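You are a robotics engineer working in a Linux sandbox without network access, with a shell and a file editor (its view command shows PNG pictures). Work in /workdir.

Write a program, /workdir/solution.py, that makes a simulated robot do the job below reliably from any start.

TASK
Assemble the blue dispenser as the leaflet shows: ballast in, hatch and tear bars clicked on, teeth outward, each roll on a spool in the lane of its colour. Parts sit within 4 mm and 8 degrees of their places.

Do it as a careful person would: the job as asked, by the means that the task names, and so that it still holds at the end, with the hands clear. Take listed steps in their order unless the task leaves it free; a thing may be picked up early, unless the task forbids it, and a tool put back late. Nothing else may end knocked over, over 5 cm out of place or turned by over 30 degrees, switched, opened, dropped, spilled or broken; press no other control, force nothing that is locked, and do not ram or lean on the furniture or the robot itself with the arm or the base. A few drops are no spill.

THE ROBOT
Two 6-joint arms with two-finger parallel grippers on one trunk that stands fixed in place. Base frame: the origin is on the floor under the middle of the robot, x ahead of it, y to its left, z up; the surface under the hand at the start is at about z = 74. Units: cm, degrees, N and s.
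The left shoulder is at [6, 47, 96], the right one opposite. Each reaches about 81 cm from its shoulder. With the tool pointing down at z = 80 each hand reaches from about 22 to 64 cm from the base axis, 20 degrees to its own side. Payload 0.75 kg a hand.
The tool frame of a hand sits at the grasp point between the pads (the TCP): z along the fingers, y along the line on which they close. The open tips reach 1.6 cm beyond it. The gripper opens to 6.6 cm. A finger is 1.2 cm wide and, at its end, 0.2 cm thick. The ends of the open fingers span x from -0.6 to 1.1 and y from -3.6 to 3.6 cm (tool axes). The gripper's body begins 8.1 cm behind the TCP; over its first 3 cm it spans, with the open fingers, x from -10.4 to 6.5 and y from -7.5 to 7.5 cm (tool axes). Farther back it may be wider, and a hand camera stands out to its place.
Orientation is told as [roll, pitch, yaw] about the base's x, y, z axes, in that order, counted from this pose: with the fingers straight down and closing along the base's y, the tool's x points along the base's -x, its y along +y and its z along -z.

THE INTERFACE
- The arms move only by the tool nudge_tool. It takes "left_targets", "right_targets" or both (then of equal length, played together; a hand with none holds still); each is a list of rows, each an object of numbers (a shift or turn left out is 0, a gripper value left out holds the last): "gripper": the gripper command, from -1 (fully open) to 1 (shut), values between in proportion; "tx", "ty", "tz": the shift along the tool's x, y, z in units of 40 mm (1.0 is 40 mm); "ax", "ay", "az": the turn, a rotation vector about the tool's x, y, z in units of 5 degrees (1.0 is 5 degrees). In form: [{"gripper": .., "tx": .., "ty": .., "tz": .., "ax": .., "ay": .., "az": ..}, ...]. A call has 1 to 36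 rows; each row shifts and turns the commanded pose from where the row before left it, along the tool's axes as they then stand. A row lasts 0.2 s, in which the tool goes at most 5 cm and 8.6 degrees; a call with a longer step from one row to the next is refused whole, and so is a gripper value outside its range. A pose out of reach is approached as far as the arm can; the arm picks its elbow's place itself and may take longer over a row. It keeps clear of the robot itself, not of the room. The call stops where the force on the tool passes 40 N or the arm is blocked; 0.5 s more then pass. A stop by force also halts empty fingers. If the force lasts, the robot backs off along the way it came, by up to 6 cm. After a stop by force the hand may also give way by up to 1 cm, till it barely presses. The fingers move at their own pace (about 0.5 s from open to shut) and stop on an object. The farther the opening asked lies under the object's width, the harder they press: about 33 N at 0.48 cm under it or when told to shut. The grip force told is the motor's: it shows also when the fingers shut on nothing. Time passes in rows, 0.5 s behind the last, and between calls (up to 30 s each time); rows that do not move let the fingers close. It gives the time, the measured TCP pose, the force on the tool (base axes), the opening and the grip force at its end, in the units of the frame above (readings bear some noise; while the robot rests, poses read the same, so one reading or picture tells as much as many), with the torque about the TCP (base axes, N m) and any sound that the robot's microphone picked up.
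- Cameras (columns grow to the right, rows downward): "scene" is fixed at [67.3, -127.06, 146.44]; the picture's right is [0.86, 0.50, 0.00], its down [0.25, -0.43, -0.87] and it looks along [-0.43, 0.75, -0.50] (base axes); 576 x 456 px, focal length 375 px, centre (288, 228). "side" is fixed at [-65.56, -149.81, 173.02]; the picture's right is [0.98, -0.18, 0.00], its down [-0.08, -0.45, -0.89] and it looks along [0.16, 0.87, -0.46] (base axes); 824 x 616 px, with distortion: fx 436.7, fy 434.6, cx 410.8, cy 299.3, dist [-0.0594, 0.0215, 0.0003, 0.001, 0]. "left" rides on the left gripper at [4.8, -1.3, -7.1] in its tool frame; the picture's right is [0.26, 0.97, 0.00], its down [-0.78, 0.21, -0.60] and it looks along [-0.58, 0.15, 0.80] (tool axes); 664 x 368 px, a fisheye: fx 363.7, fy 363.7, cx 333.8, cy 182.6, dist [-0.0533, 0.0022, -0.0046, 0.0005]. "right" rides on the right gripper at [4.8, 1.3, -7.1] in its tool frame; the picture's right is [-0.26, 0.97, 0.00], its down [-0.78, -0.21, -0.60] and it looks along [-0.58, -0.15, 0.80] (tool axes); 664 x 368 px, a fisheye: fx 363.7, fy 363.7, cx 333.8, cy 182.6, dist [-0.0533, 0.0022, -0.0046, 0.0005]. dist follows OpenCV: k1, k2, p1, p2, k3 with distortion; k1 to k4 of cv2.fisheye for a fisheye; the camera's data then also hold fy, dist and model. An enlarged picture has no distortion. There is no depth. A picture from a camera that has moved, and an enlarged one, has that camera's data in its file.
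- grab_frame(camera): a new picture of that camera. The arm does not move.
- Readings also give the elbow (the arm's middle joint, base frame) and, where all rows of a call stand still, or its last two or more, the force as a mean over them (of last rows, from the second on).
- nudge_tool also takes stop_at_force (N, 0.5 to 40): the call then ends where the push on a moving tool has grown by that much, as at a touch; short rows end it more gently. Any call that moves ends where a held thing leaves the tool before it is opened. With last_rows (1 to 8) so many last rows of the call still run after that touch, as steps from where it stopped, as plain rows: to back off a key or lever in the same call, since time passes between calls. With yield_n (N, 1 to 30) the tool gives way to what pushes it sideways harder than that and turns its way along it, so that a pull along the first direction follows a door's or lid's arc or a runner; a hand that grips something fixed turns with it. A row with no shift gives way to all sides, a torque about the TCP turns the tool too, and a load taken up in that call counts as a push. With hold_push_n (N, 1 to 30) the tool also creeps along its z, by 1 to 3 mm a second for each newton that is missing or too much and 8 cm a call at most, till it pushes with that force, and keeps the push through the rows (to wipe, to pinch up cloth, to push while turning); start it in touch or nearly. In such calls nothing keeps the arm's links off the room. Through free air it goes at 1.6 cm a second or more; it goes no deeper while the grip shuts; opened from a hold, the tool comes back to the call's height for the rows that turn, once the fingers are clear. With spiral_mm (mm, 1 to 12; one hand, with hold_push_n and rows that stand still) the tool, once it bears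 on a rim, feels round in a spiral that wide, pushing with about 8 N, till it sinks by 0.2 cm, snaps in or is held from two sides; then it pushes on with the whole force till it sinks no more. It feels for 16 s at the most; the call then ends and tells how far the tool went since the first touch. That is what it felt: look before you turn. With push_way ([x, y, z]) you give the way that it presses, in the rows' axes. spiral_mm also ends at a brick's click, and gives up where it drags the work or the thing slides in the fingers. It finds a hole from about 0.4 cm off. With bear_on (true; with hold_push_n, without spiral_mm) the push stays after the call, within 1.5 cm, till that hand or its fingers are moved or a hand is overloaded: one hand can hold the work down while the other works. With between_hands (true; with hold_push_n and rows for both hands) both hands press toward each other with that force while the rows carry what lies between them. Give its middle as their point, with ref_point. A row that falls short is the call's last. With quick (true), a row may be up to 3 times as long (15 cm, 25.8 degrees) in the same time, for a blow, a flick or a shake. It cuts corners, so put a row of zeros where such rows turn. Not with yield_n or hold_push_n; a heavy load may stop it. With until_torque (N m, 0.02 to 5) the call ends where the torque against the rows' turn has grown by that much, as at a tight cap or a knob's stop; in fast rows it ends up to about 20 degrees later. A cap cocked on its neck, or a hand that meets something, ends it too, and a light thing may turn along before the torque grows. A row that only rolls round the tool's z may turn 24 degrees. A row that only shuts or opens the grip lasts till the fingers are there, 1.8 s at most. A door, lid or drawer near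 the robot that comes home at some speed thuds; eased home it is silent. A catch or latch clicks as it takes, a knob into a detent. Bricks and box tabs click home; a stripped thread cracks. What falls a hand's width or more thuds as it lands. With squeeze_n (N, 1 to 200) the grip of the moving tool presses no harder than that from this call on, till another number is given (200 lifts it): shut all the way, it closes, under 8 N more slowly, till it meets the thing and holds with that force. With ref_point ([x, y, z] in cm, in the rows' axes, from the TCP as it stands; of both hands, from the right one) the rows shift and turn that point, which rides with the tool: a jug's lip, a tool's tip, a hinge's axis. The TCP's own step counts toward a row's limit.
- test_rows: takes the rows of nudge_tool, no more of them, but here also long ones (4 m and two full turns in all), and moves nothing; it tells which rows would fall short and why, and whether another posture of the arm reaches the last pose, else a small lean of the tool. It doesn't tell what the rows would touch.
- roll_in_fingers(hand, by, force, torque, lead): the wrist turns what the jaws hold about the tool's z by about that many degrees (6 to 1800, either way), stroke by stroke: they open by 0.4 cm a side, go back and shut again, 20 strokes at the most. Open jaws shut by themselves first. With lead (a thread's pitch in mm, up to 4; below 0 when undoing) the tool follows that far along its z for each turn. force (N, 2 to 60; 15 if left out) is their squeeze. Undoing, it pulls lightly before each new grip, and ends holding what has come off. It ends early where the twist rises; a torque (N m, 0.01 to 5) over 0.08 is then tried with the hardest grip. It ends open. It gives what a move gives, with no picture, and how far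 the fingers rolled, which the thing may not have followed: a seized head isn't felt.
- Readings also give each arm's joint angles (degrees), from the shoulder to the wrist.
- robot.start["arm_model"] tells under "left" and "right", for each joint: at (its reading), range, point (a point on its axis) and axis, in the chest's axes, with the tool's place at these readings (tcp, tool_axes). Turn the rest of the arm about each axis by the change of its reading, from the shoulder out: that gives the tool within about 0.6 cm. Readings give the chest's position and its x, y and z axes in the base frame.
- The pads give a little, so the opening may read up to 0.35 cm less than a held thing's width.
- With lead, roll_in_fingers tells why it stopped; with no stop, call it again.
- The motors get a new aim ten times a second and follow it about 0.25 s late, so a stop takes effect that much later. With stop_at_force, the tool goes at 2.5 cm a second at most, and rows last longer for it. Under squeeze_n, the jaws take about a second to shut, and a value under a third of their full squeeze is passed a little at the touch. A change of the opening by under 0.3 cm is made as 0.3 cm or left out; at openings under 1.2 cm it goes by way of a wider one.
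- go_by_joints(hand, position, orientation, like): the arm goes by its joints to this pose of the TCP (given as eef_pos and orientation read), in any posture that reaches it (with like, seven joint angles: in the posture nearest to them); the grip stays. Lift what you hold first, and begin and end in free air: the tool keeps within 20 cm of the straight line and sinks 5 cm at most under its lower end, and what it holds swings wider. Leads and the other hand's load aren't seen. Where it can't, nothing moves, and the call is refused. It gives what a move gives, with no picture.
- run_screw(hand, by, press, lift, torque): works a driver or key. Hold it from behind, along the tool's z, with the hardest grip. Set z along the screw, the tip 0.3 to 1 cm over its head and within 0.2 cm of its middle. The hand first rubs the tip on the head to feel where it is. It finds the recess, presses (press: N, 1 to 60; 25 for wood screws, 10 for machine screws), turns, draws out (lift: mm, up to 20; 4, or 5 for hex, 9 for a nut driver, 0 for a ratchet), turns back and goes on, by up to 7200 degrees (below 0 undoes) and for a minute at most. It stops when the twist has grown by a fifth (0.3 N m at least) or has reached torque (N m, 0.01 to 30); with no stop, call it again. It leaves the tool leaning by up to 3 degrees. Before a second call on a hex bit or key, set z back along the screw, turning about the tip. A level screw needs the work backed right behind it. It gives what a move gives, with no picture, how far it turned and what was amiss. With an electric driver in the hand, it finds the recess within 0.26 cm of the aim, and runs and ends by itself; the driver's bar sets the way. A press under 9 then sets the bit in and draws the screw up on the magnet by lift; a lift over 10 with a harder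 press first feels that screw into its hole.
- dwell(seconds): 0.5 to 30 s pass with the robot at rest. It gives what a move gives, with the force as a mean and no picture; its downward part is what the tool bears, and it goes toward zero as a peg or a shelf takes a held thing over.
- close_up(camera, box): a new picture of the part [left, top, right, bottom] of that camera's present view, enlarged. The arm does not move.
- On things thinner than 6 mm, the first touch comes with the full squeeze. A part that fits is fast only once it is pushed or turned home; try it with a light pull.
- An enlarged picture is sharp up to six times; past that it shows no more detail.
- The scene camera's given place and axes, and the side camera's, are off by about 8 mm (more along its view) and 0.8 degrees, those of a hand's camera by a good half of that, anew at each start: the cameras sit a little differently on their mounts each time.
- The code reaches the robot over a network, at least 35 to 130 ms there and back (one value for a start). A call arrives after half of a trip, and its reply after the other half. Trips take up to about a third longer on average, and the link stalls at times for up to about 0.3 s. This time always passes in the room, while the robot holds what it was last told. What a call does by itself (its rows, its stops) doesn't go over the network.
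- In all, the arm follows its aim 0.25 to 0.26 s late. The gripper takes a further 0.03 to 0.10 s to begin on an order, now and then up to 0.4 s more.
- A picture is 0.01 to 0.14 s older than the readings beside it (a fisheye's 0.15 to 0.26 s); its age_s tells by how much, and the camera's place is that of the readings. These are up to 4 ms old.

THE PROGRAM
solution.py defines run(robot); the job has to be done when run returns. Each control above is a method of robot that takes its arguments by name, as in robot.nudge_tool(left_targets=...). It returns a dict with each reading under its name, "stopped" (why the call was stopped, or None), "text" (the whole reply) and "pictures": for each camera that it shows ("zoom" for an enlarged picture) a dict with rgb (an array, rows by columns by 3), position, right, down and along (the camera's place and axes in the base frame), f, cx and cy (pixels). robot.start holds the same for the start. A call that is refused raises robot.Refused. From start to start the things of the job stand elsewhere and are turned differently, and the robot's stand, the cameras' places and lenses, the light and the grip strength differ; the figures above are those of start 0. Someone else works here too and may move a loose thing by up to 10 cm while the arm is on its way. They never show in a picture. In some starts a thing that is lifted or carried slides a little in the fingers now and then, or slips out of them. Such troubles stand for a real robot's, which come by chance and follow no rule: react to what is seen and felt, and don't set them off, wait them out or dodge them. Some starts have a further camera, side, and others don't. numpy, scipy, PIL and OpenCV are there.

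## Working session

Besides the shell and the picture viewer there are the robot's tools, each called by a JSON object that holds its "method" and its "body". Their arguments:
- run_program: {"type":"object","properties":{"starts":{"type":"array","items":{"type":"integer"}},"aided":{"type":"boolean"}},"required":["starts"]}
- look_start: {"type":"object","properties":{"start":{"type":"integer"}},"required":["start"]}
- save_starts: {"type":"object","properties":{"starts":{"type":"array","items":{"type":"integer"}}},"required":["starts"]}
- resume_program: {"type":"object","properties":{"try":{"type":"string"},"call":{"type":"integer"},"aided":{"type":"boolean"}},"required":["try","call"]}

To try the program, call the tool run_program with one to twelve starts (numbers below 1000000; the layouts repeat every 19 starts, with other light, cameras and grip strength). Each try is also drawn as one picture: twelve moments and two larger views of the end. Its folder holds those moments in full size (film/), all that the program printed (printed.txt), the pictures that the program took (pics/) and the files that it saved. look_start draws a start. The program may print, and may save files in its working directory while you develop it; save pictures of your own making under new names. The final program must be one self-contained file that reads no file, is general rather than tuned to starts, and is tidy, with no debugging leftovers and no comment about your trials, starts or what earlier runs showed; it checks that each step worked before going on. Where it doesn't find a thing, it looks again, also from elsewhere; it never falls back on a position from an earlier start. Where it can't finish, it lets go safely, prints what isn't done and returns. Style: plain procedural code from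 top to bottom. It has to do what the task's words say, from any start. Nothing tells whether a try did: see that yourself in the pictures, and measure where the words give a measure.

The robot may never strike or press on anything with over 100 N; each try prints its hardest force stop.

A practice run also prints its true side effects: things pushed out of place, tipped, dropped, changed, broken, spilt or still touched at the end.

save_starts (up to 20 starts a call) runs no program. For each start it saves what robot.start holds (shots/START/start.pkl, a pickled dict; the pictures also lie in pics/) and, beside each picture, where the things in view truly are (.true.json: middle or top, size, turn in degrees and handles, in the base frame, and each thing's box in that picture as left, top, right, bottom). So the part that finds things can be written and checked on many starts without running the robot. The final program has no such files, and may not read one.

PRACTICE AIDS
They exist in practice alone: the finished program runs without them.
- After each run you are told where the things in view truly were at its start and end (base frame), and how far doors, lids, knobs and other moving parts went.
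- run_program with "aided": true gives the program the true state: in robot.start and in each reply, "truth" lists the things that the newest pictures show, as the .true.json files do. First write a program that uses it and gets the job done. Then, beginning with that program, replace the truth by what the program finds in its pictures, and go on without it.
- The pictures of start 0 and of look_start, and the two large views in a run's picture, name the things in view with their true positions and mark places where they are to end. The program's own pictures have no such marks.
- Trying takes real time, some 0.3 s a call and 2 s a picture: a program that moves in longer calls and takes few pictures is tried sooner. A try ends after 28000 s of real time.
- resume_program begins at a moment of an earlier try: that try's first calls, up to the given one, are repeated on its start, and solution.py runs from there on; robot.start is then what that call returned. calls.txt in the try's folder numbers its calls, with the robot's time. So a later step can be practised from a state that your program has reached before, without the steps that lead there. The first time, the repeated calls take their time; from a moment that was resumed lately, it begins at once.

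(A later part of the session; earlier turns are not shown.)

```bash
cd /workdir && cat src/b_edges.py
```

```text
# ---------------------------------------------------------------- shapes, as convex solids with edges

def box(x0, x1, y0, y1, z0, z1):
    return [(x, y, z) for x in (x0, x1) for y in (y0, y1) for z in (z0, z1)]


def slab(x0, x1, outline):
    return [(x, y, z) for x in (x0, x1) for y, z in outline]


def loop(points):
    return [(points[i - 1], points[i]) for i in range(len(points))]


def circle(radius, z, count=48):
    return [(radius * np.cos(a), radius * np.sin(a), z) for a in np.arange(count) * 2 * np.pi / count]


def faces(solid):
    planes = ConvexHull(np.array(solid, float)).equations
    return planes[np.unique(planes.round(4), axis=0, return_index=True)[1]]


def shape(solids, lines=(), rounded=(), step=0.2):
    """Points along the edges of solids and along drawn lines; rounded solids only hide what is behind."""
    planes = [faces(solid) for solid in solids]
    edges = [(a, b, True) for a, b in lines]
    for solid, own in zip(solids, planes):
        touching = np.abs(np.array(solid) @ own[:, :3].T + own[:, 3]) < 1e-3
        for i, j in itertools.combinations(range(len(solid)), 2):
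            shared = own[touching[i] & touching[j], :3]
            if len(shared) == 2 and shared[0] @ shared[1] < 0.85:
                edges.append((solid[i], solid[j], False))
    points, ways, drawn = [], [], []
    for a, b, is_line in edges:
        a, b = np.array(a, float), np.array(b, float)
        count = max(1, int(norm(b - a) / step))
        points += [a + (b - a) * (k + 0.5) / count for k in range(count)]
        ways += [(b - a) / norm(b - a)] * count
        drawn += [is_line] * count
    points, ways = np.array(points), np.array(ways)
    u = np.cross(ways, [0.31, 0.57, 0.76])
    u /= norm(u, axis=1, keepdims=True)
    filled = np.zeros(len(points))
    for a in np.arange(24) * np.pi / 12 if solids else ():
        probe = points + 0.02 * (np.cos(a) * u + np.sin(a) * np.cross(ways, u))
        filled += np.any([(probe @ own[:, :3].T + own[:, 3]).max(1) < 0 for own in planes], axis=0)
    real = np.array(drawn) | ((np.abs(filled - 12) > 1.5) & (filled < 22))
    return {"points": points[real], "ways": ways[real], "planes": planes + [faces(solid) for solid in rounded]}


def thinned(model, keep):
    return dict(model, points=model["points"][keep], ways=model["ways"][keep])


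def hidden(planes, points, eye):
    result = np.zeros(len(points), bool)
    rays = eye - points
    for own in planes:
        outside, rate = points @ own[:, :3].T + own[:, 3] + 0.03, rays @ own[:, :3].T
        along = -outside / np.where(np.abs(rate) < 1e-9, 1e-9, rate)
        result |= np.where(rate < 0, along, 0).max(1).clip(0) < np.where(rate >= 0, along, 1).min(1).clip(None, 1)
    return result


def fingers(opening, length, margin=0.0):
    """The two wedge-shaped fingers in the tool frame."""
    return [[(TIP[0] + x, side * (opening / 2 + y), TIP[2] - back + (0 if back else margin))
             for back in (0, length)
             for x in (0.5 + 0.192 * back + margin, -0.5 - 0.363 * back - margin)
             for y in (-0.01 + 0.101 * back - margin, 0.175 + 0.443 * back + margin)] for side in (-1, 1)]


def body_shape():
    half, end, deck, floor, wall, notch = 8.9, 10.75, 3.79, 1.02, 1.75, 2.45
    solids = [box(-half, half, -end, end, 0, floor), box(-half, half, -end, -6.88, floor, deck),
              box(-half, half, -3.84, -2.37, floor, deck), box(-half, -5.03, -6.88, -3.84, floor, deck),
              box(5.03, half, -6.88, -3.84, floor, deck)]
    front = [(-2.37, floor), (-2.37, 4.55), (-0.7, 6.71), (1.13, 8.55), (2.67, 9.13)]
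    back = [(4.85, 9.13), (6.38, 8.88), (8.94, 7.36), (end, 4.02), (end, floor)]
    lines = []
    for x in LANES:
        solids.append(slab(x - 1.79, x + 1.79, [(-end, deck), (-10.46, 6.99), (-8.58, 6.99), (-7.99, deck)]))
        solids.append(box(x - 1.07, x + 1.07, -9.8, -9.25, 6.99, 7.55))
        for a, b in ((x - wall, x - notch), (x + wall, x + notch)):
            solids.append(slab(a, b, front + [(3.3, 8.1), (3.3, floor)]))
            solids.append(slab(a, b, back + [(4.23, floor), (4.23, 8.1)]))
            solids.append(box(a, b, 3.3, 4.23, floor, 6.52))
        lines += loop([(x - 1.51, -3.19, deck), (x + 1.51, -3.19, deck), (x + 1.51, -2.45, deck), (x - 1.51, -2.45, deck)])
        lines += loop([(x - 1.63, -end, 0.95), (x + 1.63, -end, 0.95), (x + 1.63, -end, 2.8), (x - 1.63, -end, 2.8)])
    borders = [-half] + [x + side * notch for x in LANES for side in (-1, 1)] + [half]
    solids += [slab(a, b, front + back) for a, b in zip(borders[::2], borders[1::2])]
    return shape(solids, lines)


def tube(inner, outer, z0, z1, count=16):
    rims = [circle(radius, z, count) for radius in (inner / np.cos(np.pi / count), outer) for z in (z0, z1)]
    return [[rim[i - 1] for rim in rims] + [rim[i] for rim in rims] for i in range(count)]


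def round_shape(circles, rounded, drums):
    """Circles (radius, height) on both faces of a thing that is alike either way up; drums show an outline."""
    rims = [np.array(circle(radius, side * z, int(16 + 24 * radius))) for radius, z in circles for side in (-1, 1)]
    points = np.vstack(rims)
    ways = np.cross([0, 0, 1], points)
    return dict(points=points, ways=ways / norm(ways, axis=1, keepdims=True), drums=drums,
                planes=[faces(solid) for solid in rounded])


def bar_shape():
    teeth = [(0.1505 * (i - 11), -1.395 if i % 2 else -1.245, 1.11) for i in range(23)]
    block = box(-1.695, 1.695, -0.785, 0.785, 0, 1.11)
    model = shape([block, box(-1.695, 1.695, -1.23, -0.785, 0.91, 1.11)], list(zip(teeth, teeth[1:])), step=0.1)
    return dict(thinned(model, np.abs(model["points"][:, 1] + 1.23) > 1e-3),
                from_afar=shape([block, box(-1.695, 1.695, -1.32, -0.785, 0.91, 1.11)], step=0.15))


LANES = (-5.61, 0.0, 5.61)
HOLES = (-10.0, 0.0, 10.0)
ROLL_EDGES, ROLL_WALL = [(5.41, 1.5), (4.06, 1.5), (3.82, 1.5)], tube(3.82, 5.41, -1.5, 1.5)
SPOOL_EDGES = [(3.59, 1.5), (3.3, 1.5), (3.3, 0.2), (0.8, 0.2), (0.8, 1.5), (0.32, 2.2)]
SPOOL_CORE = [circle(radius, -z, 16) + circle(radius, z, 16) for radius, z in ((3.5, 0.2), (0.8, 1.5), (0.4, 2.1))]
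STUBS = [(0.4, -2.1, -1.6), (0.4, 1.6, 2.1)]
MODELS = {"body": body_shape(), "bar": bar_shape(),
          "ballast": shape([box(-4.885, 4.885, -1.385, 1.385, 0, 1.18), box(-2.48, 2.48, -0.585, 0.585, 1.18, 2.08)]),
          "hatch": shape([box(-4.88, 4.88, -1.43, 1.43, 0, 0.45), box(-5.37, 5.37, -1.865, 1.865, 0.45, 0.73),
                          box(-2.125, 2.125, -0.575, 0.575, 0.73, 1.8)]),
          "board": shape([box(-3.6, 3.6, -14, 14, 0, 1.2)], step=0.3),
          "roll": round_shape(ROLL_EDGES, ROLL_WALL, [(5.41, -1.4, 1.4)]),
          "spool": round_shape(SPOOL_EDGES + [(3.75, 1.34)], tube(3.3, 3.62, -1.5, 1.5) + SPOOL_CORE
                               + tube(3.5, 3.75, -1.3, 1.3, 12), [(3.75, -1.2, 1.2)] + STUBS),
          "reel": round_shape(ROLL_EDGES + SPOOL_EDGES, tube(3.3, 5.41, -1.5, 1.5) + SPOOL_CORE,
                              [(5.41, -1.4, 1.4)] + STUBS)}


# ---------------------------------------------------------------- pictures, and fitting shapes to them

def project(picture, points):
    """Pixels of points given in the camera's axes."""
    x, y, z = np.atleast_2d(points).T
    if picture.get("model") == "fisheye":
        radius = np.hypot(x, y) + 1e-9
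        angle, k = np.arctan2(radius, z), picture["dist"]
        scale = angle * (1 + k[0] * angle ** 2 + k[1] * angle ** 4 + k[2] * angle ** 6 + k[3] * angle ** 8) / radius
    else:
        scale = 1 / np.maximum(z, 1e-3)
    return np.c_[picture["cx"] + picture["f"] * scale * x, picture["cy"] + picture.get("fy", picture["f"]) * scale * y]


def prepared(hand, picture):
    """Adds what the fits need: the camera's true pose, a smoothed copy, and what stands before the lens."""
    arm = ARM[hand]
    return dict(picture, hand=hand, q=arm["q"], camera=tool(hand) @ arm["mount"], maps={},
                smooth=cv2.GaussianBlur(np.sqrt(picture["rgb"].astype(np.float32) + 10), (0, 0), 0.8),
                screens=[(arm["mount"], [faces(solid) for solid in fingers(arm["opening"], 8.0, 0.06)])])


def wide_view(hand):
    return prepared(hand, STATE["robot"].grab_frame(camera=hand)["pictures"][hand])


def close_view(hand, points, margin=15):
    """An enlarged picture that takes in these points of the room."""
    lens = ARM[hand]["lens"]
    width, height = lens["size"]
    pixels = project(lens, apply(inv(tool(hand) @ ARM[hand]["mount"]), np.atleast_2d(points)))
    low, high = pixels.min(0).clip(0, (width, height)), pixels.max(0).clip(0, (width, height))
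    half = int(np.clip((high - low).max() / 2 + margin, 40, height / 2))
    u, v = ((low + high) / 2).clip(half, (width - half, height - half)).astype(int).tolist()
    reply = STATE["robot"].close_up(camera=hand, box=[u - half, v - half, u + half, v + half])
    return prepared(hand, reply["pictures"]["zoom"])


def in_sight(picture, points):
    """Which points (camera axes) lie in the picture with nothing before them."""
    height, width = picture["rgb"].shape[:2]
    pixels = project(picture, points)
    seen = (points[:, 2] > 1) & np.all((pixels > 3) & (pixels < (width - 4, height - 4)), axis=1)
    for frame, planes in picture["screens"]:
        seen[seen] = ~hidden(planes, apply(frame, points[seen]), frame[:3, 3])
    return seen


def visible(model, picture, T):
    eye = inv(T)[:3, 3]
    if picture["f"] / norm(eye) < 20:
        model = model.get("from_afar", model)
    for radius, z0, z1 in model.get("drums", ()):
        if norm(eye[:2]) > radius + 0.5:
            spread = np.degrees(np.arccos(radius / norm(eye[:2])))
            sides = [turn("z", heading(eye) + side * spread) @ (radius, 0, z)
                     for side in (-1, 1) for z in np.arange(z0, z1, 0.1)]
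            model = dict(model, points=np.vstack([model["points"], sides]),
                         ways=np.vstack([model["ways"], [(0, 0, 1)] * len(sides)]))
    seen = in_sight(picture, apply(T, model["points"]))
    seen[seen] = ~hidden(model["planes"], model["points"][seen], eye)
    return thinned(model, seen)


def edge_pixels(model, picture, T):
    pixels = project(picture, apply(T, model["points"]))
    along = project(picture, apply(T, model["points"] + 0.01 * model["ways"])) - pixels
    return pixels, along / (norm(along, axis=1, keepdims=True) + 1e-9)


def nearest_edges(model, picture, T, reach):
    """For each model point the image edge beside it: its pixel, its normal and its strength."""
    pixels, along = edge_pixels(model, picture, T)
    normal, steps = np.c_[-along[:, 1], along[:, 0]], np.arange(-reach - 2, reach + 3)
    profile = 0
    for shift in range(-2, 3):
        at = ((pixels + shift * along)[:, None] + steps[None, :, None] * normal[:, None]).astype(np.float32)
        profile = profile + cv2.remap(picture["smooth"], at[..., 0], at[..., 1], cv2.INTER_LINEAR,
                                      borderMode=cv2.BORDER_REPLICATE) / 5
    slope = norm(profile[:, 2:] - profile[:, :-2], axis=2)
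    before, here, after = slope[:, :-2], slope[:, 1:-1], slope[:, 2:]
    strength = np.where((here >= before) & (here > after) & (here > 0.15), np.minimum(here / 0.8, 1), 0)
    offset = steps[2:-2] + (0.5 * (before - after) / np.minimum(before - 2 * here + after, -1e-6)).clip(-1, 1)
    best = np.arange(len(pixels)), (strength * np.exp(-0.5 * (steps[2:-2] / (0.6 * reach)) ** 2)).argmax(1)
    return pixels + normal * offset[best][:, None], normal, strength[best]


def fit(model, picture, T, spread, reaches=(12, 9, 7, 5, 4, 3, 3), anchor=None):
    """Draws the pose T (camera axes) onto the picture's edges. It may leave its anchor by about spread
    along and about the model's axes. Returns the share of edge points that match, and the pose."""
    anchor = T if anchor is None else anchor
    six, prior = to_six(inv(anchor) @ T), np.diag(4 / np.square(spread))
    for reach in reaches:
        seen = visible(model, picture, anchor @ from_six(six))
        if len(seen["points"]) < 12:
            return 0.0, T
        found, normal, strength = nearest_edges(seen, picture, anchor @ from_six(six), reach)

        def misses(at):
            return ((found - project(picture, apply(anchor @ from_six(at), seen["points"]))) * normal).sum(1)

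        for _ in range(3):
            miss = misses(six)
            slopes = np.array([(miss - misses(six + 1e-3 * unit)) / 1e-3 for unit in np.eye(6)]).T
            weight = strength / (1 + (miss / (0.25 * reach)) ** 2) ** 2
            six = six + np.linalg.solve(slopes.T @ (slopes * weight[:, None]) + prior,
                                        slopes.T @ (weight * miss) - prior @ six)
    return np.mean(strength * (np.abs(misses(six)) < 0.4 * reaches[-1])), anchor @ from_six(six)


def edge_maps(picture, shrink):
    """How strongly an edge of each of eight directions passes through each pixel of a shrunk picture."""
    if shrink not in picture["maps"]:
        small = cv2.resize(picture["smooth"], None, fx=1 / shrink, fy=1 / shrink, interpolation=cv2.INTER_AREA)
        gx, gy = cv2.Sobel(small, cv2.CV_32F, 1, 0) / 4, cv2.Sobel(small, cv2.CV_32F, 0, 1) / 4
        maps = []
        for angle in np.arange(8, dtype=np.float32) * np.float32(np.pi / 8):
            across = norm(gx * np.cos(angle) + gy * np.sin(angle), axis=2)
            along = norm(gy * np.cos(angle) - gx * np.sin(angle), axis=2)
            edge = np.clip(across - 1.5 * along - 0.1, 0, 0.6) / 0.6
            maps.append(cv2.GaussianBlur(edge, (0, 0), 1.2) - cv2.GaussianBlur(edge, (0, 0), 6))
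        picture["maps"][shrink] = np.array(maps)
    return picture["maps"][shrink]


def search(model, picture, guesses, reach, shrink=3):
    """Shifts each guess across the picture by up to reach pixels; returns them, best match first."""
    reach = max(1, int(reach / shrink))
    maps = np.pad(edge_maps(picture, shrink), ((0, 0), (reach + 1,) * 2, (reach + 1,) * 2))
    sample = thinned(model, np.random.default_rng(0).permutation(len(model["points"]))[:750])
    results = []
    for T in guesses:
        seen = visible(sample, picture, T)
        if len(seen["points"]) < 12:
            continue
        pixels, along = edge_pixels(seen, picture, T)
        bins = np.round(np.arctan2(along[:, 0], -along[:, 1]) % np.pi / (np.pi / 8)).astype(int) % 8
        corners = np.round((pixels + 0.5) / shrink + 0.5).astype(int)
        score = sum(maps[b, v:v + 2 * reach + 1, u:u + 2 * reach + 1] for b, (u, v) in zip(bins, corners))
        dv, du = (np.array(np.unravel_index(score.argmax(), score.shape)) - reach) * shrink
        middle = apply(T, seen["points"]).mean(0)
        shift = np.array([du, dv, 0]) * middle[2] / picture["f"]
        results.append((score.max() / (len(bins) + 20), pose(shift) @ T))
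    return [T for _, T in sorted(results, key=lambda result: -result[0])]
```

```bash
cd /workdir && cat src/c_room.py src/d_calib.py
```

```text
# ---------------------------------------------------------------- what stands on the table, and ways round it

CELL, CORNER, GRID = 0.5, np.array([0.0, -95.0]), (230, 360)
PLAN = CORNER + CELL * np.moveaxis(np.indices(GRID), 0, -1)     # the place of each cell
BULK = {"body": [(8.9, -10.75, -2.3, 3.8), (7.5, -10.75, -8.0, 8.2), (8.9, -2.4, -0.7, 6.8), (8.9, -0.7, 9.0, 9.2),
                 (8.9, 9.0, 10.75, 7.4)],
        "ballast": [(4.9, -1.4, 1.4, 2.1)], "hatch": [(5.4, -1.9, 1.9, 1.8)], "bar": [(1.7, -1.0, 1.0, 1.1)],
        "board": [(3.6, -14.0, 14.0, 1.2)]}
ROUND = {"roll": (5.4, 1.5), "spool": (3.75, 1.5), "reel": (5.4, 1.5)}


def lattice(x0, x1, y0, y1, z0, z1, step=2.0):
    sides = [np.linspace(a, b, 1 + int(np.ceil((b - a) / step))) for a, b in ((x0, x1), (y0, y1), (z0, z1))]
    return [p for p in itertools.product(*sides) if any(v in (side[0], side[-1]) for v, side in zip(p, sides))]


GRIPPER = np.array(lattice(-2.2, 2.4, -7.2, 7.2, -10.2, -7.8) + lattice(3.5, 6.4, -2.6, 2.6, -9.2, -6.6)
                   + lattice(-10.5, -5, -2.2, 2.2, -13.3, -8.9) + lattice(-2.6, 2.6, -2.4, 2.4, -21, -11, 2.6))


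def cells(points):
    return np.clip(np.round((np.asarray(points)[..., :2] - CORNER) / CELL).astype(int), 0, np.array(GRID) - 1)


def hulls(thing):
    """Corner points of the blocks that a thing fills, in its own frame."""
    if thing["kind"] in ROUND:
        drums = [ROUND[thing["kind"]]] + [(0.4, 2.2)] * (thing["kind"] != "roll")
        return [circle(radius, -half, 16) + circle(radius, half, 16) for radius, half in drums]
    return [box(-half, half, y0, y1, 0, top) for half, y0, y1, top in BULK[thing["kind"]]]


def where(thing):
    return tool(thing["hand"]) @ thing["in_hand"] if thing.get("hand") else thing["T"]


def outline(thing):
    return np.vstack([apply(where(thing), corners) for corners in hulls(thing)])


def known(*kinds):
    return [thing for thing in STATE["things"] if thing["kind"] in kinds]


def standing(*without):
    """The things that no hand holds, but for these."""
    return [thing for thing in STATE["things"] if not thing.get("hand") and not any(thing is other for other in without)]


def footprint(points):
    return cv2.fillConvexPoly(np.zeros(GRID, np.uint8), cv2.convexHull(cells(points)[:, ::-1].astype(np.int32)), 1) > 0


def widened(image, margin):
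    size = 2 * int(round(margin / CELL)) + 1
    return cv2.dilate(image.astype(np.float32), cv2.getStructuringElement(cv2.MORPH_ELLIPSE, (size, size))).astype(image.dtype)


def heights(margin, things=None):
    """How high the room is filled over each cell of the table, widened by a margin."""
    result = STATE["clutter"]
    for thing in standing() if things is None else things:
        for corners in hulls(thing):
            points = apply(thing["T"], corners)
            result = np.maximum(result, footprint(points) * points[:, 2].max())
    return widened(result, margin)


def hand_points(opening, load=None):
    """Points over the gripper, the fingers and a held thing, in the tool frame."""
    corners = np.array(fingers(opening, 1.0)).reshape(2, 2, 4, 3)
    rims = np.concatenate([corners, (corners[:, :, [0, 1]] + corners[:, :, [2, 3]]) / 2], axis=2)
    points = [GRIPPER] + [(rims[:, 0] + back * (rims[:, 1] - rims[:, 0])).reshape(-1, 3)
                          for back in (0, 0.4, 0.8, 1.3, 1.9, 2.6, 3.4, 4.2, 5, 6, 7, 8)]
    if load is not None:
        points += [apply(load["in_hand"], corners) for corners in hulls(load)]
    return np.vstack(points)


def arm_points(hand, q, points):
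    """The hand's points in the room, and those of the forearm's underside."""
    offset = ARM[hand]["calibration"][0]
    T, places = forward(hand, q + offset)[:2]
    forearm = np.linspace(places[2], places[4], 8)
    return np.vstack([apply(T, points), forearm - (0, 0, 4), forearm + (0, 0, 2)])


def headroom(points, ground):
    return (points[:, 2] - ground[tuple(cells(points).T)]).min()


def route(hand, start, goal, opening):
    """Joint readings from start to goal that keep clear of the room and the other arm, or None."""
    own = hand_points(opening, ARM[hand]["holds"])
    other = ARM[OTHER[hand]]
    neighbour = cKDTree(arm_points(OTHER[hand], other["q"], hand_points(other["opening"], other["holds"])))
    ground = heights(2.0)

    def room(q):
        points = arm_points(hand, q, own)
        return min(headroom(points, ground), neighbour.query(points, distance_upper_bound=9)[0].min() - 2)

    first, last = room(start), room(goal)

    def clear(path):
        for q in path:
            allowed = min(3.5, first - 0.3 + np.abs(q - start).max() / 8, last - 0.3 + np.abs(q - goal).max() / 8)
            if room(q) < allowed:
                return False
        return True

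    def raised(q, height):
        T = true_pose(hand, q)
        inward = np.r_[(SHOULDER[hand] - T[:3, 3])[:2], 0]
        options = [pose(inward / norm(inward) * pull + (0, 0, height)) @ T for pull in (0, 2, 5, 9)]
        return next((joints_for(hand, option) for option in options if strain(hand, option) < np.inf), q)

    ways = [[]] + [[raised(start, up), raised(goal, over)] for up, over in ((4, 4), (8, 8), (13, 6), (6, 13), (14, 14), (20, 20))]
    for lean, height in itertools.product(((0, 80), (-20, 95), (10, 60)), (6, 12)):
        ways.append([raised(start, height)] + [np.r_[q[0], lean, q[3], 90, q[5]] for q in (start, goal)] + [raised(goal, height)])
    for way in ways:
        stops = [start] + way + [goal]
        path = [q for a, b in zip(stops, stops[1:]) for q in joint_line(hand, a, b)]
        if clear(path):
            return path
    return None


def travel(hand, T, opening=None):
    """Brings the fingers to T through free air."""
    arm, goal = ARM[hand], joints_for(hand, T)
    for _ in range(3):
        path = route(hand, arm["q"], goal, max(arm["opening"], opening or 0))
        if path is None:
            raise Trouble("there is no free way for the %s arm" % hand)
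        far = np.abs(path[-1] - path[max(0, len(path) - 4)]) > 1
        if not follow(hand, path + [goal], opening):
            arm["command"] = np.where(far, arm["q"] + SAG + arm["side"] * SLACK / 2, arm["command"])
            return
    raise Trouble("the %s arm is held up on its way" % hand)


def park(hand):
    T = pose((29, np.sign(SHOULDER[hand][1]) * 42, 98), DOWN)
    if gap(tool(hand), T)[0] > 5:
        travel(hand, T)


# ---------------------------------------------------------------- the hand cameras and the joints' offsets

FLEX = np.array([0, 0, 0, 0.5, 0.35, 0])     # degrees per N m of gravity torque
FREE = (5, 5, 5, 10, 10, 10)


def wake_up(robot):
    """Reads the start and finds each camera's place on its hand from the fingers in its picture."""
    STATE.clear()
    STATE.update(robot=robot, things=[], sightings=[], random=np.random.default_rng(0),
                 clutter=TABLE + np.where(PLAN[..., 0] < 60, 10.0, 27.0))
    for hand in HANDS:
        ARM[hand] = dict(calibration=np.array([np.zeros(6), FLEX, np.zeros(6)]), holds=None)
    take_readings(robot.start)
    for hand in HANDS:
        arm, lens = ARM[hand], robot.start["pictures"][hand]
        arm["command"], arm["side"] = arm["q"].copy(), np.zeros(6)
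        camera = pose(lens["position"], np.array([lens["right"], lens["down"], lens["along"]]).T)
        arm["mount"] = from_six(to_six(inv(read_pose(robot.start, hand)) @ camera))
        arm["lens"] = dict(lens, rgb=None, size=lens["rgb"].shape[1::-1])
        find_fingers(hand, lens)


def find_fingers(hand, lens):
    arm = ARM[hand]
    picture = dict(prepared(hand, lens), screens=[])
    model = shape(fingers(arm["opening"], 3.6), step=0.08)
    model = thinned(model, model["points"][:, 2] > -1.9)
    guesses = [pose((0, 0, depth)) @ inv(arm["mount"]) for depth in np.arange(-1.5, 1.6, 0.3)]
    fits = [fit(model, picture, T, (5, 5, 5, 0.25, 0.25, 0.25)) for T in search(model, picture, guesses, 50, 2)[:3]]
    quality, T = max(fits, key=lambda result: result[0])
    if quality > 0.5:
        arm["mount"] = inv(T)
    return quality


def sight_body(picture, guesses):
    """Looks for the body near these poses of the room and notes the sighting; gives its pose in the room, or None."""
    camera = true_pose(picture["hand"], picture["q"]) @ ARM[picture["hand"]]["mount"]
    for guess in search(MODELS["body"], picture, inv(camera) @ np.array(guesses), 130, 5)[:4]:
        for reaches in ((16, 14, 10, 10), (10, 7, 7, 5, 5, 3, 3)):
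            quality, guess = fit(MODELS["body"], picture, guess, FREE, reaches)
        if quality > 0.68:
            STATE["sightings"].append((picture["hand"], picture["q"], guess))
            return camera @ guess
    return None


def calibrate(body):
    """Fits both arms' joint offsets and the body's place to all sightings of the body."""
    prior = np.array([np.zeros(6), FLEX, np.zeros(6)])
    spread = np.array([[1.5, 0.5, 0.5, 4, 2.5, 4], [0, 0.02, 0.08, 0.25, 0.2, 0], [0.05, 0.05, 0.08, 0.2, 0.2, 0]])

    def unpack(x):
        return body["T"] @ flat(*x[:3], z=0), dict(zip(HANDS, prior + spread * x[3:].reshape(2, 3, 6)))

    def misses(x):
        place, calibration = unpack(x)
        rows = [to_six(inv(true_pose(hand, q, calibration[hand])) @ place @ inv(ARM[hand]["mount"] @ T))
                for hand, q, T in STATE["sightings"]]
        return np.r_[np.ravel(np.array(rows) / [0.04, 0.04, 0.04, 0.12, 0.12, 0.12]), x[3:]]

    result = least_squares(misses, np.zeros(39), max_nfev=5)
    result = least_squares(misses, result.x, loss="cauchy", f_scale=3, max_nfev=6)
    body["T"], calibration = unpack(result.x)
    for hand in HANDS:
        ARM[hand]["calibration"] = calibration[hand]


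def on_plan(picture, image, height):
    """An image as it lies over the table's cells at that height, and which cells it shows."""
    points = apply(inv(picture["camera"]), np.dstack([PLAN, np.full(GRID, height)]).reshape(-1, 3))
    at = project(picture, points).astype(np.float32).reshape(*GRID, 2)
    return cv2.remap(image, at[..., 0], at[..., 1], cv2.INTER_LINEAR), in_sight(picture, points).reshape(GRID)


def viewpoints(hand, point, distance, slant=0, fuss=1.0):
    """Yields tool poses from which the hand's camera has a free view of a point, the easiest first."""
    arm, ground = ARM[hand], heights(2.5)
    angles = STATE["random"].uniform((-180, 0, -180), (180, 60, 180), (4000, 3))
    axes = Rotation.from_euler("ZYZ", angles, degrees=True).as_matrix() @ DOWN
    rays = axes @ arm["mount"][:3, :3] @ (0, -0.15, 0.99)
    poses = pose(np.asarray(point) - distance * rays - axes @ arm["mount"][:3, 3], axes)
    effort = np.nan_to_num(norm(backward(hand, poses) - arm["q"], axis=1)) / 120
    costs = strain(hand, poses) + fuss * (effort + ((np.degrees(np.arccos(-rays[:, 2].clip(-1, 1))) - slant) / 12) ** 2)
    own, walls = hand_points(arm["opening"], arm["holds"]), heights(0.0)
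    for i in np.argsort(costs)[:np.sum(costs < 25)]:
        line = point - np.linspace(0.4, 1, 12)[:, None] * distance * rays[i]
        if headroom(apply(poses[i], own), ground) > 3.5 and headroom(line, walls) > 0:
            yield poses[i]


def go_and_see(hand, point, distance, slant=0):
    """Points the hand's camera at a point; tells whether it could."""
    park(OTHER[hand])
    for T in itertools.islice(viewpoints(hand, point, distance, slant), 12):
        if route(hand, ARM[hand]["q"], joints_for(hand, T), ARM[hand]["opening"]):
            travel(hand, T)
            return True
    return False


def find_body():
    """Looks over the table for a large blue thing, then closely for its turn."""
    for x, y in ((48, -4), (50, -26), (48, 16), (38, -12), (62, -12), (62, 8), (48, -42)):
        hand = "right" if y < 0 else "left"
        if not go_and_see(hand, (x, y, TABLE), 42):
            continue
        picture = wide_view(hand)
        rgb, shown = on_plan(picture, picture["rgb"].astype(np.float32), TABLE + 5)
        blue = ndimage.gaussian_filter(shown * (rgb[..., 2] > 1.4 * rgb[..., 0] + 8).astype(float), 6 / CELL)
        middle = np.r_[PLAN[np.unravel_index(blue.argmax(), GRID)], TABLE + 4]
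        if blue.max() > 0.3 and go_and_see(hand, middle, 32, 20):
            picture = close_view(hand, middle + box(-13, 13, -13, 13, -4, 4))
            T = sight_body(picture, [flat(*middle[:2], yaw) for yaw in range(0, 360, 4)])
            if T is not None:
                return dict(kind="body", T=flat(*apply(T, (0, 0, 4))[:2], heading(T[:3, 0]), TABLE + 0.13))
    raise Trouble("the dispenser was not found")


def learn_arms(body):
    """Sights the body from unlike postures of both arms, and fits the joints' offsets to what was seen."""
    pictures = []
    for hand in HANDS:
        park(OTHER[hand])
        middle = apply(body["T"], (0, 0, 4))
        poses = [T for far in (23, 27, 31) for T in itertools.islice(viewpoints(hand, middle, far, 25, 0.1), 120)]
        joints = backward(hand, np.array(poses)) / (8, 15, 20, 25, 12, 50)
        chosen = [0]
        while len(chosen) < 7:
            chosen.append(norm(joints[:, None] - joints[chosen], axis=2).min(1).argmax())
        for i in sorted(chosen, key=lambda i: joints[i, 5]):
            if route(hand, ARM[hand]["q"], joints_for(hand, poses[i]), OPEN):
                travel(hand, poses[i])
                pictures.append(close_view(hand, outline(body)))
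    for turns in (range(-12, 13, 3), range(-21, 22, 3), range(-4, 5, 2)):
        guesses = [body["T"] @ flat(0, 0, yaw, z) for yaw in turns for z in (-1, 1)]
        pictures = [picture for picture in pictures if sight_body(picture, guesses) is None]
        calibrate(body)
    if min(sum(sighting[0] == hand for sighting in STATE["sightings"]) for hand in HANDS) < 4:
        raise Trouble("the dispenser could not be seen well enough")
```

```bash
cd /workdir && cat src/e_look.py src/f_survey.py src/g_plan.py
```

```text
# ---------------------------------------------------------------- close looks at known things

ON_TOP = (1.0, 1.0, 0.12, 0.4, 0.4, 10)       # how far a standing thing may be from where it is expected
IN_HAND = (0.5, 0.5, 0.5, 5, 5, 5)


def screened(picture, things):
    """The picture, knowing that these things hide what lies behind them."""
    screens = [(inv(where(thing)) @ picture["camera"], MODELS[thing["kind"]]["planes"]) for thing in things]
    return dict(picture, screens=picture["screens"] + screens)


def refine(thing, picture, spread, reach=0.6, turns=(0,)):
    """Fits a thing near where it is expected (reach in cm); returns the match and its pose in the room."""
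    model, T = MODELS[thing["kind"]], inv(picture["camera"]) @ where(thing)
    scale = picture["f"] / norm(T[:3, 3])
    guesses = [inv(picture["camera"]) @ turned(where(thing), angle) for angle in turns]
    guesses = search(model, picture, guesses, reach * scale, 3 if scale > 20 else 1)[:2] + [T]
    reaches = (12, 9, 7, 5, 4, 3, 3) if scale > 20 else (4, 3, 3, 2)
    quality, found = max((fit(model, picture, guess, spread, reaches, T) for guess in guesses), key=lambda pair: pair[0])
    return quality, picture["camera"] @ found


# ---------------------------------------------------------------- finding things on the table

FINE, LEVELS, FIELD = 0.2, np.arange(0, 4.6, 0.5), np.array([330, 500])
WANTED = {"roll": 3, "spool": 3, "board": 1, "hatch": 1, "ballast": 1, "bar": 3}
RESTS = {"roll": [pose((0, 0, 1.5))], "spool": [pose((0, 0, 2.2)), pose((0, 0, 2.7))], "board": [pose()],
         "hatch": [pose()], "ballast": [pose()], "bar": [pose()]}


def take_survey(places, distance=40):
    pictures = []
    for hand in HANDS[::-1]:
        for x, y in places:
            if (y > 0) == (hand == "left") and go_and_see(hand, (x, y, TABLE), distance):
                pictures.append(wide_view(hand))
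    return pictures


def whole_table():
    rows = [[(x, known("body")[0]["T"][1, 3] + y) for x in (34, 51, 68)] for y in (32, 15, -4, -22, -40)]
    return [place for i, row in enumerate(rows) for place in row[::(-1) ** i]]


def bare_table(pictures):
    """For each cell, the share of the pictures that show the table's own warm colour there."""
    near = norm(PLAN - known("body")[0]["T"][:2, 3], axis=2) < 32
    votes, views = np.zeros(GRID), np.zeros(GRID)
    for hand in {picture["hand"] for picture in pictures}:
        plans = [on_plan(picture, np.log(picture["rgb"] + np.float32(8)), TABLE) for picture in pictures if picture["hand"] == hand]
        sample = np.vstack([colours[shown & near] for colours, shown in plans])
        usual = ARM[hand].setdefault("table", np.median(sample[sample[:, 0] - sample[:, 2] > 0.05], axis=0))
        for colours, shown in plans:
            red, green, blue = np.moveaxis(colours, 2, 0)
            least = np.where((usual[0] > np.log(235)) & (red > np.log(260)), 0.03, 0.6 * (usual[0] - usual[2]))
            votes += shown * ((red - blue > least) & (np.abs(2 * green - red - blue) < 0.35) & (red > usual[0] - 0.55))
            views += shown
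    return votes / np.maximum(views, 1)


def map_clutter(bare):
    """Takes what is neither bare table nor a known thing for a heap that rises from its rim."""
    table = widened(~widened(bare < 0.3, 2), 2)
    within = np.maximum.accumulate(table, axis=0) & np.maximum.accumulate(table[:, ::-1], axis=1)[:, ::-1]
    things = np.any([footprint(outline(thing)) for thing in standing()], axis=0)
    odd = ndimage.binary_opening(bare < np.select([widened(things, 1.5), widened(things, 7)], [0, 0.3], 0.65))
    behind = np.maximum.accumulate(~widened(~(odd & within), 2.5), axis=0)
    unknown = odd & (within | behind) & (PLAN[..., 0] > 33) | (PLAN[..., 0] > 88)
    heap = ndimage.distance_transform_edt(~widened(~widened(unknown, 2.5), 2.5)) * CELL
    STATE["clutter"] = TABLE + np.where(PLAN[..., 0] < 18.5, 9.5, np.minimum(2.5 * (heap > 0) + 1.5 * heap, 27))
    STATE["tabletop"] = footprint(np.vstack([outline(thing) for thing in standing()]))


def edge_volume(pictures, corner):
    """Edges that the pictures agree on, at each height over the table; an edge's angle is twice its normal's."""
    coarse = corner + FINE * (np.moveaxis(np.indices(FIELD // 5), 0, -1) * 5 + 2)
    edges, views = np.zeros((len(LEVELS), *FIELD), np.complex64), np.zeros((len(LEVELS), *FIELD), np.float32)
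    for picture, (i, level) in itertools.product(pictures, enumerate(LEVELS)):
        points = apply(inv(picture["camera"]), np.c_[coarse.reshape(-1, 2), np.full(coarse[..., 0].size, TABLE + level)])
        shown = ndimage.binary_erosion(in_sight(picture, points).reshape(FIELD // 5)).repeat(5, 0).repeat(5, 1)
        at = cv2.resize(project(picture, points).astype(np.float32).reshape(coarse.shape), None, fx=5, fy=5)
        image = cv2.remap(picture["smooth"], at, None, cv2.INTER_LINEAR)
        slope = np.sum(np.square(cv2.Sobel(image, cv2.CV_32F, 0, 1) + 1j * cv2.Sobel(image, cv2.CV_32F, 1, 0)), axis=2)
        edges[i] += shown * slope / (np.abs(slope) + 12)
        views[i] += shown
    return ndimage.gaussian_filter(edges / np.maximum(views, 2), (0, 0.8, 0.8))


def likely_places(kind, edges, corner, count, bonus):
    """The poses at which a kind of thing best fits the edges, each with its score."""
    model = MODELS[kind].get("from_afar", MODELS[kind])
    step = 360 if kind in ROUND else min(40 / norm(model["points"], axis=1).max(), 15)
    padded = np.pad(edges, ((0, 0), (80, 80), (80, 80)))
    in_hole = np.zeros(FIELD + 160)
    for spool in known("spool", "reel") if kind == "board" else ():
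        cv2.circle(in_hole, np.round((spool["T"][:2, 3] - corner) / FINE + 80).astype(int)[::-1].tolist(), 2, 0.1, -1)
    poses, best, which = [], np.zeros(FIELD), np.zeros(FIELD, int)
    for rest in RESTS[kind]:
        seen = thinned(model, ~hidden(model["planes"], model["points"], apply(inv(rest), (0, 0, 60))))
        seen = thinned(seen, np.random.default_rng(0).permutation(len(seen["points"]))[:120])
        for yaw in np.arange(0, 360 if kind == "bar" else 180, step):
            T = flat(0, 0, yaw, 0) @ rest
            points, ways = apply(T, seen["points"]), seen["ways"] @ T[:3, :3].T
            spots = np.round(points[:, [2, 0, 1]] / (0.5, FINE, FINE) + (0, 80, 80)).astype(int).clip(0, (len(LEVELS) - 1, 160, 160))
            normals = (-np.square(ways[:, 0] - 1j * ways[:, 1]) / len(ways)).astype(np.complex64)
            score = sum(padded[i, u:u + FIELD[0], v:v + FIELD[1]] * normal for (i, u, v), normal in zip(spots, normals)).real + bonus
            for u, v in np.round(np.outer(HOLES, T[:2, 1]) / FINE + 80).astype(int):
                score += in_hole[u:u + FIELD[0], v:v + FIELD[1]]
            best, which = np.maximum(best, score), np.where(score > best, len(poses), which)
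            poses.append(T)
    peaks = np.argwhere((best == ndimage.maximum_filter(best, 15)) & (best > 0.1))
    peaks = peaks[np.argsort(-best[tuple(peaks.T)])[:count]]
    return [(best[tuple(peak)], flat(*(corner + FINE * peak), 0) @ poses[which[tuple(peak)]]) for peak in peaks]


def best_views(thing, pictures):
    """The pictures that show most of a thing, the nearest first."""
    shares = [in_sight(picture, apply(inv(picture["camera"]), outline(thing))).mean() for picture in pictures]
    ranks = [norm(picture["camera"][:3, 3] - thing["T"][:3, 3]) - 100 * share for picture, share in zip(pictures, shares)]
    return [pictures[i] for i in np.argsort(ranks)[:3] if shares[i] >= 0.5]


def colour_at(points, pictures):
    """Red and blue against green at points of the room."""
    samples = []
    for picture in pictures:
        local = apply(inv(picture["camera"]), points)
        pixels = project(picture, local)[in_sight(picture, local)].round().astype(int)
        samples.append(np.log(picture["rgb"][pixels[:, 1], pixels[:, 0]] + 8.0))
    red, green, blue = np.median(np.vstack(samples), axis=0)
    return np.array([red - green, blue - green])


def read_lane_colours(pictures):
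    body = known("body")[0]
    pictures = [screened(picture, [body]) for picture in pictures]
    STATE["lane colours"] = [colour_at(apply(body["T"], [(x + along, -2.82, 3.85) for along in np.linspace(-1, 1, 9)]), pictures)
                             for x in LANES]


def recognise(pictures, bare):
    """Adds the things that the job needs and that are not known yet, as far as the pictures show them."""
    corner = np.array([18, known("body")[0]["T"][1, 3] - 54])
    edges = edge_volume(pictures, corner)
    field = tuple(np.moveaxis(cells(corner + FINE * np.moveaxis(np.indices(FIELD), 0, -1)), -1, 0))
    for kind, count in WANTED.items():
        count -= len(known(kind, "reel") if kind in ROUND else known(kind))
        if count == 0:
            continue
        others = [thing for thing in standing() if thing["kind"] != "board" and not (kind == "spool" and thing["kind"] == "roll")]
        taken = widened(np.any([footprint(outline(thing)) for thing in others], axis=0), 0.5)
        blank = taken if kind in ROUND else taken | widened(~widened(bare > 0.3, 3.5), 4)
        islands = (ndimage.gaussian_filter(bare, 4) - ndimage.gaussian_filter(bare, 1)) * ~blank * (kind == "bar") / 3
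        views = [screened(picture, others) for picture in pictures]
        found = []
        for score, T in likely_places(kind, edges * ~blank[field], corner, count + 3, islands[field]):
            thing = dict(kind=kind, T=T)
            fits = [refine(thing, picture, ON_TOP, 0.5) for picture in best_views(thing, views)]
            if fits:
                thing["T"] = max(fits, key=lambda pair: pair[0])[1]
                own = footprint(outline(thing))
                ring = widened(own, 2) & ~widened(own, 1) & ~taken
                apart = 0.5 if kind in ("roll", "board") else (np.sum(bare[ring] > 0.3) + 1) / (ring.sum() + 2) - np.mean(bare[own] > 0.3)
                found.append((score + np.mean([quality for quality, _ in fits]) + apart / 2, len(found), thing))
                NOTE(thing, score, np.mean([quality for quality, _ in fits]), apart)
        for score, _, thing in sorted(found, reverse=True):
            if count and score > 1.0 and all(norm(thing["T"][:2, 3] - other["T"][:2, 3]) > 2.5 for other in known(kind)):
                if kind == "roll":
                    colour = colour_at(apply(thing["T"], circle(4.75, 1.5)), best_views(thing, views))
                    thing["lane"] = int(norm(STATE["lane colours"] - colour, axis=1).argmin())
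                STATE["things"].append(thing)
                count -= 1


# ---------------------------------------------------------------- choosing grasps

TILTS = (0, 14, -14, 26, -26, 36, -36, 44, -44, 50, -50)


def grasp(tip, axes, width, opening, cost, out=(0, 0, 1)):
    """A way to hold a thing, in its frame: the tool's pose, the width there, the opening to come with, the way out."""
    return dict(G=pose(np.asarray(tip) - axes @ TIP, axes), width=width, opening=opening, cost=cost, out=np.array(out))


def grasps_from_above(kind):
    """Grasps for a thing that stands upright; each may lean about the line on which the fingers close."""
    places = {"ballast": [(0, 1.35, 0, 1.15, 3.0, 0), (0, 1.35, 90, 4.95, OPEN, 3)],
              "hatch": [(0, 0.92, 0, 1.15, 3.0, 0), (0, 0.92, 90, 4.25, 6.0, 3)],
              "bar": [(0, 0.3, 90, 3.35, 5.0, 0), (-0.2, 0.45, 0, 2.0, 3.8, 12)],
              "spool": [(0, 0.5, 0, 1.6, 3.2, 0)], "roll": [(4.615, 0.4, 0, 1.5, 3.4, 0)], "reel": [(4.355, 0.42, 0, 2.0, 3.4, 0)]}
    result = []
    for (y, z, yaw, width, opening, cost), tilt, flip in itertools.product(places[kind], TILTS, (0, 180)):
        axes = turn("z", yaw + flip) @ DOWN @ turn("y", tilt)
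        tip = np.r_[0.55 * (y > 4) * axes[:2, 2] + (0, y), z + 0.5 * abs(np.sin(np.radians(tilt)))]
        result.append(grasp(tip, axes, width, opening, cost + (tilt / 25) ** 2))
    return result


def grasps_across_faces():
    """Grasps over both faces of a roll and the rim of its spool."""
    leans = [(turn("z", skew) @ turn("x", 90) @ turn("z", flip), (skew / 10) ** 2) for skew in (0, 12, -12, 24, -24) for flip in (0, 180)]
    return [grasp((0, 3.15, 0), axes, 3.0, OPEN, cost, -axes[:, 2]) for axes, cost in leans]


def alike(kind, T):
    """The poses in which a thing looks the same as at T."""
    angles = range(0, 360, 10) if kind in ROUND else (0,) if kind == "bar" else (0, 180)
    return np.array([T @ flat(0, 0, angle, 0) for angle in angles])


def distances(thing, points):
    """How near each point comes to a thing's solids; below zero inside."""
    local = apply(inv(thing["T"]), points)
    corners = np.vstack(hulls(thing))
    near = np.all((local > corners.min(0) - 2) & (local < corners.max(0) + 2), axis=1)
    result = np.full(len(points), 2.0)
    if near.any():
        result[near] = np.min([(local[near] @ own[:, :3].T + own[:, 3]).max(1) for own in MODELS[thing["kind"]]["planes"]], axis=0)
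    return result


def crowding(T, opening, things, ground):
    """How tight the room is round a hand at T; infinite where it would touch something."""
    own = hand_points(opening)
    points, margin = apply(T, own), 0.07 * (TIP[2] - own[:, 2])
    if headroom(points - np.outer(margin, (0, 0, 1)), ground) < 0.1:
        return np.inf
    room = min([1.0] + [(distances(thing, points) - margin).min() for thing in things])
    return np.inf if room < 0.08 else 0.3 / room - 0.3


def effort(hand, poses):
    """The strain of coming down to these poses from above."""
    return np.maximum(strain(hand, poses), strain(hand, lifted(poses, 4.5)))


def options_for(holds, poses, things, extra=None, hands=HANDS):
    """For each hand and grasp that works at one of a thing's poses: (cost, hand, grasp, the index of the pose)."""
    ground, result = heights(0.5, ()), []
    for hand, hold in itertools.product(hands, holds):
        opening = hold["opening"] if extra is None else min(OPEN, hold["width"] + extra)
        costs, best = effort(hand, poses @ hold["G"]) + hold["cost"] / 2, (np.inf,)
        for i in np.argsort(costs):
            if costs[i] >= best[0]:
                break
            cost = costs[i] + crowding(poses[i] @ hold["G"], opening, things, ground)
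            best = (cost, hand, hold, i) if cost < best[0] else best
        result += [best] * (len(best) > 1)
    return sorted(result, key=lambda option: option[0])


def free_spots(thing):
    """Poses in which a thing can be put down on the table, by place and turn."""
    free = STATE["tabletop"] & (heights(1.5, standing(thing)) <= TABLE)
    places = PLAN[::4, ::4][free[::4, ::4]]
    turns = np.array([flat(0, 0, yaw) @ RESTS[thing["kind"]][0] for yaw in range(0, 360, 15)])
    spots = pose(np.c_[places, np.zeros(len(places))])[:, None] @ turns
    corners = np.array(hulls(thing)[0])
    rim = np.vstack([(corners + np.roll(corners, shift, axis=0)) / 2 for shift in (0, 4)] + [corners / 2])
    points = np.moveaxis(spots[..., :2, :3] @ rim.T + spots[..., :2, 3:], -2, -1)
    return spots, free[tuple(np.moveaxis(cells(points), -1, 0))].all(-1)


def stopover(thing, picks, places):
    """Where to put a thing down between one of the picks and one of the grasps that can place it."""
    spots, free = free_spots(thing)
    things, ground = standing(thing), heights(0.5, ())
    first, second = (np.array([np.where(free, cost + hold["cost"] / 2 + effort(hand, spots @ hold["G"]), np.inf)
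                               for cost, hand, hold, _ in options]) for options in (picks, places))
    then = np.broadcast_to(second.min(0).argmin(1)[:, None] if thing["kind"] in ROUND else np.arange(free.shape[1]), free.shape)
    near = widened(heights(0, things) > TABLE, 8)[tuple(cells(spots[:, 0, :2, 3]).T)]
    totals = first.min(0) + np.take_along_axis(second.min(0), then, 1).clip(None, 60) + 2 * near[:, None]
    totals += 0.03 * norm(spots[..., :2, 3] - (32, 0), axis=-1)
    best = (np.inf, None, None)
    for i, j in zip(*np.unravel_index(np.argsort(totals, axis=None)[:600], totals.shape)):
        if totals[i, j] >= best[0]:
            break
        pick, place = picks[first[:, i, j].argmin()], places[second[:, i, then[i, j]].argmin()]
        cost = totals[i, j] + crowding(spots[i, j] @ pick[2]["G"], pick[2]["opening"], things, ground) \
            + crowding(spots[i, then[i, j]] @ place[2]["G"], place[2]["opening"], things, ground)
        best = (cost, pick, spots[i, j]) if cost < best[0] else best
    return best


def held_grasp(thing):
    """The grasp in which a thing is held, as last measured."""
    return dict(thing["hold"], G=inv(thing["in_hand"]), cost=0)


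def plan(thing, goals, things, extra):
    """The next pick for a thing, and either the index of the goal that it reaches or a spot to put the thing down on."""
    holds = grasps_from_above(thing["kind"])
    places = options_for(holds, goals, things, extra)
    if thing.get("hand"):
        picks = [(0, thing["hand"], held_grasp(thing), None)]
        direct = [(place[0], picks[0], place[3]) for place in options_for([picks[0][2]], goals, things, extra, [thing["hand"]])]
    else:
        picks = options_for(holds, alike(thing["kind"], thing["T"]), standing(thing))
        direct = [(pick[0] + place[0], pick, place[3]) for pick in picks for place in places
                  if pick[1] == place[1] and pick[2] is place[2]]
    cost, pick, goal = min(direct, key=lambda option: option[0], default=(np.inf, None, None))
    if cost > 14 and picks and places:
        detour, other_pick, spot = stopover(thing, picks, places)
        if detour + (16 if thing.get("hand") else 8) < cost:
            return detour + 8, other_pick, None, spot
    return cost, pick, goal, None
```

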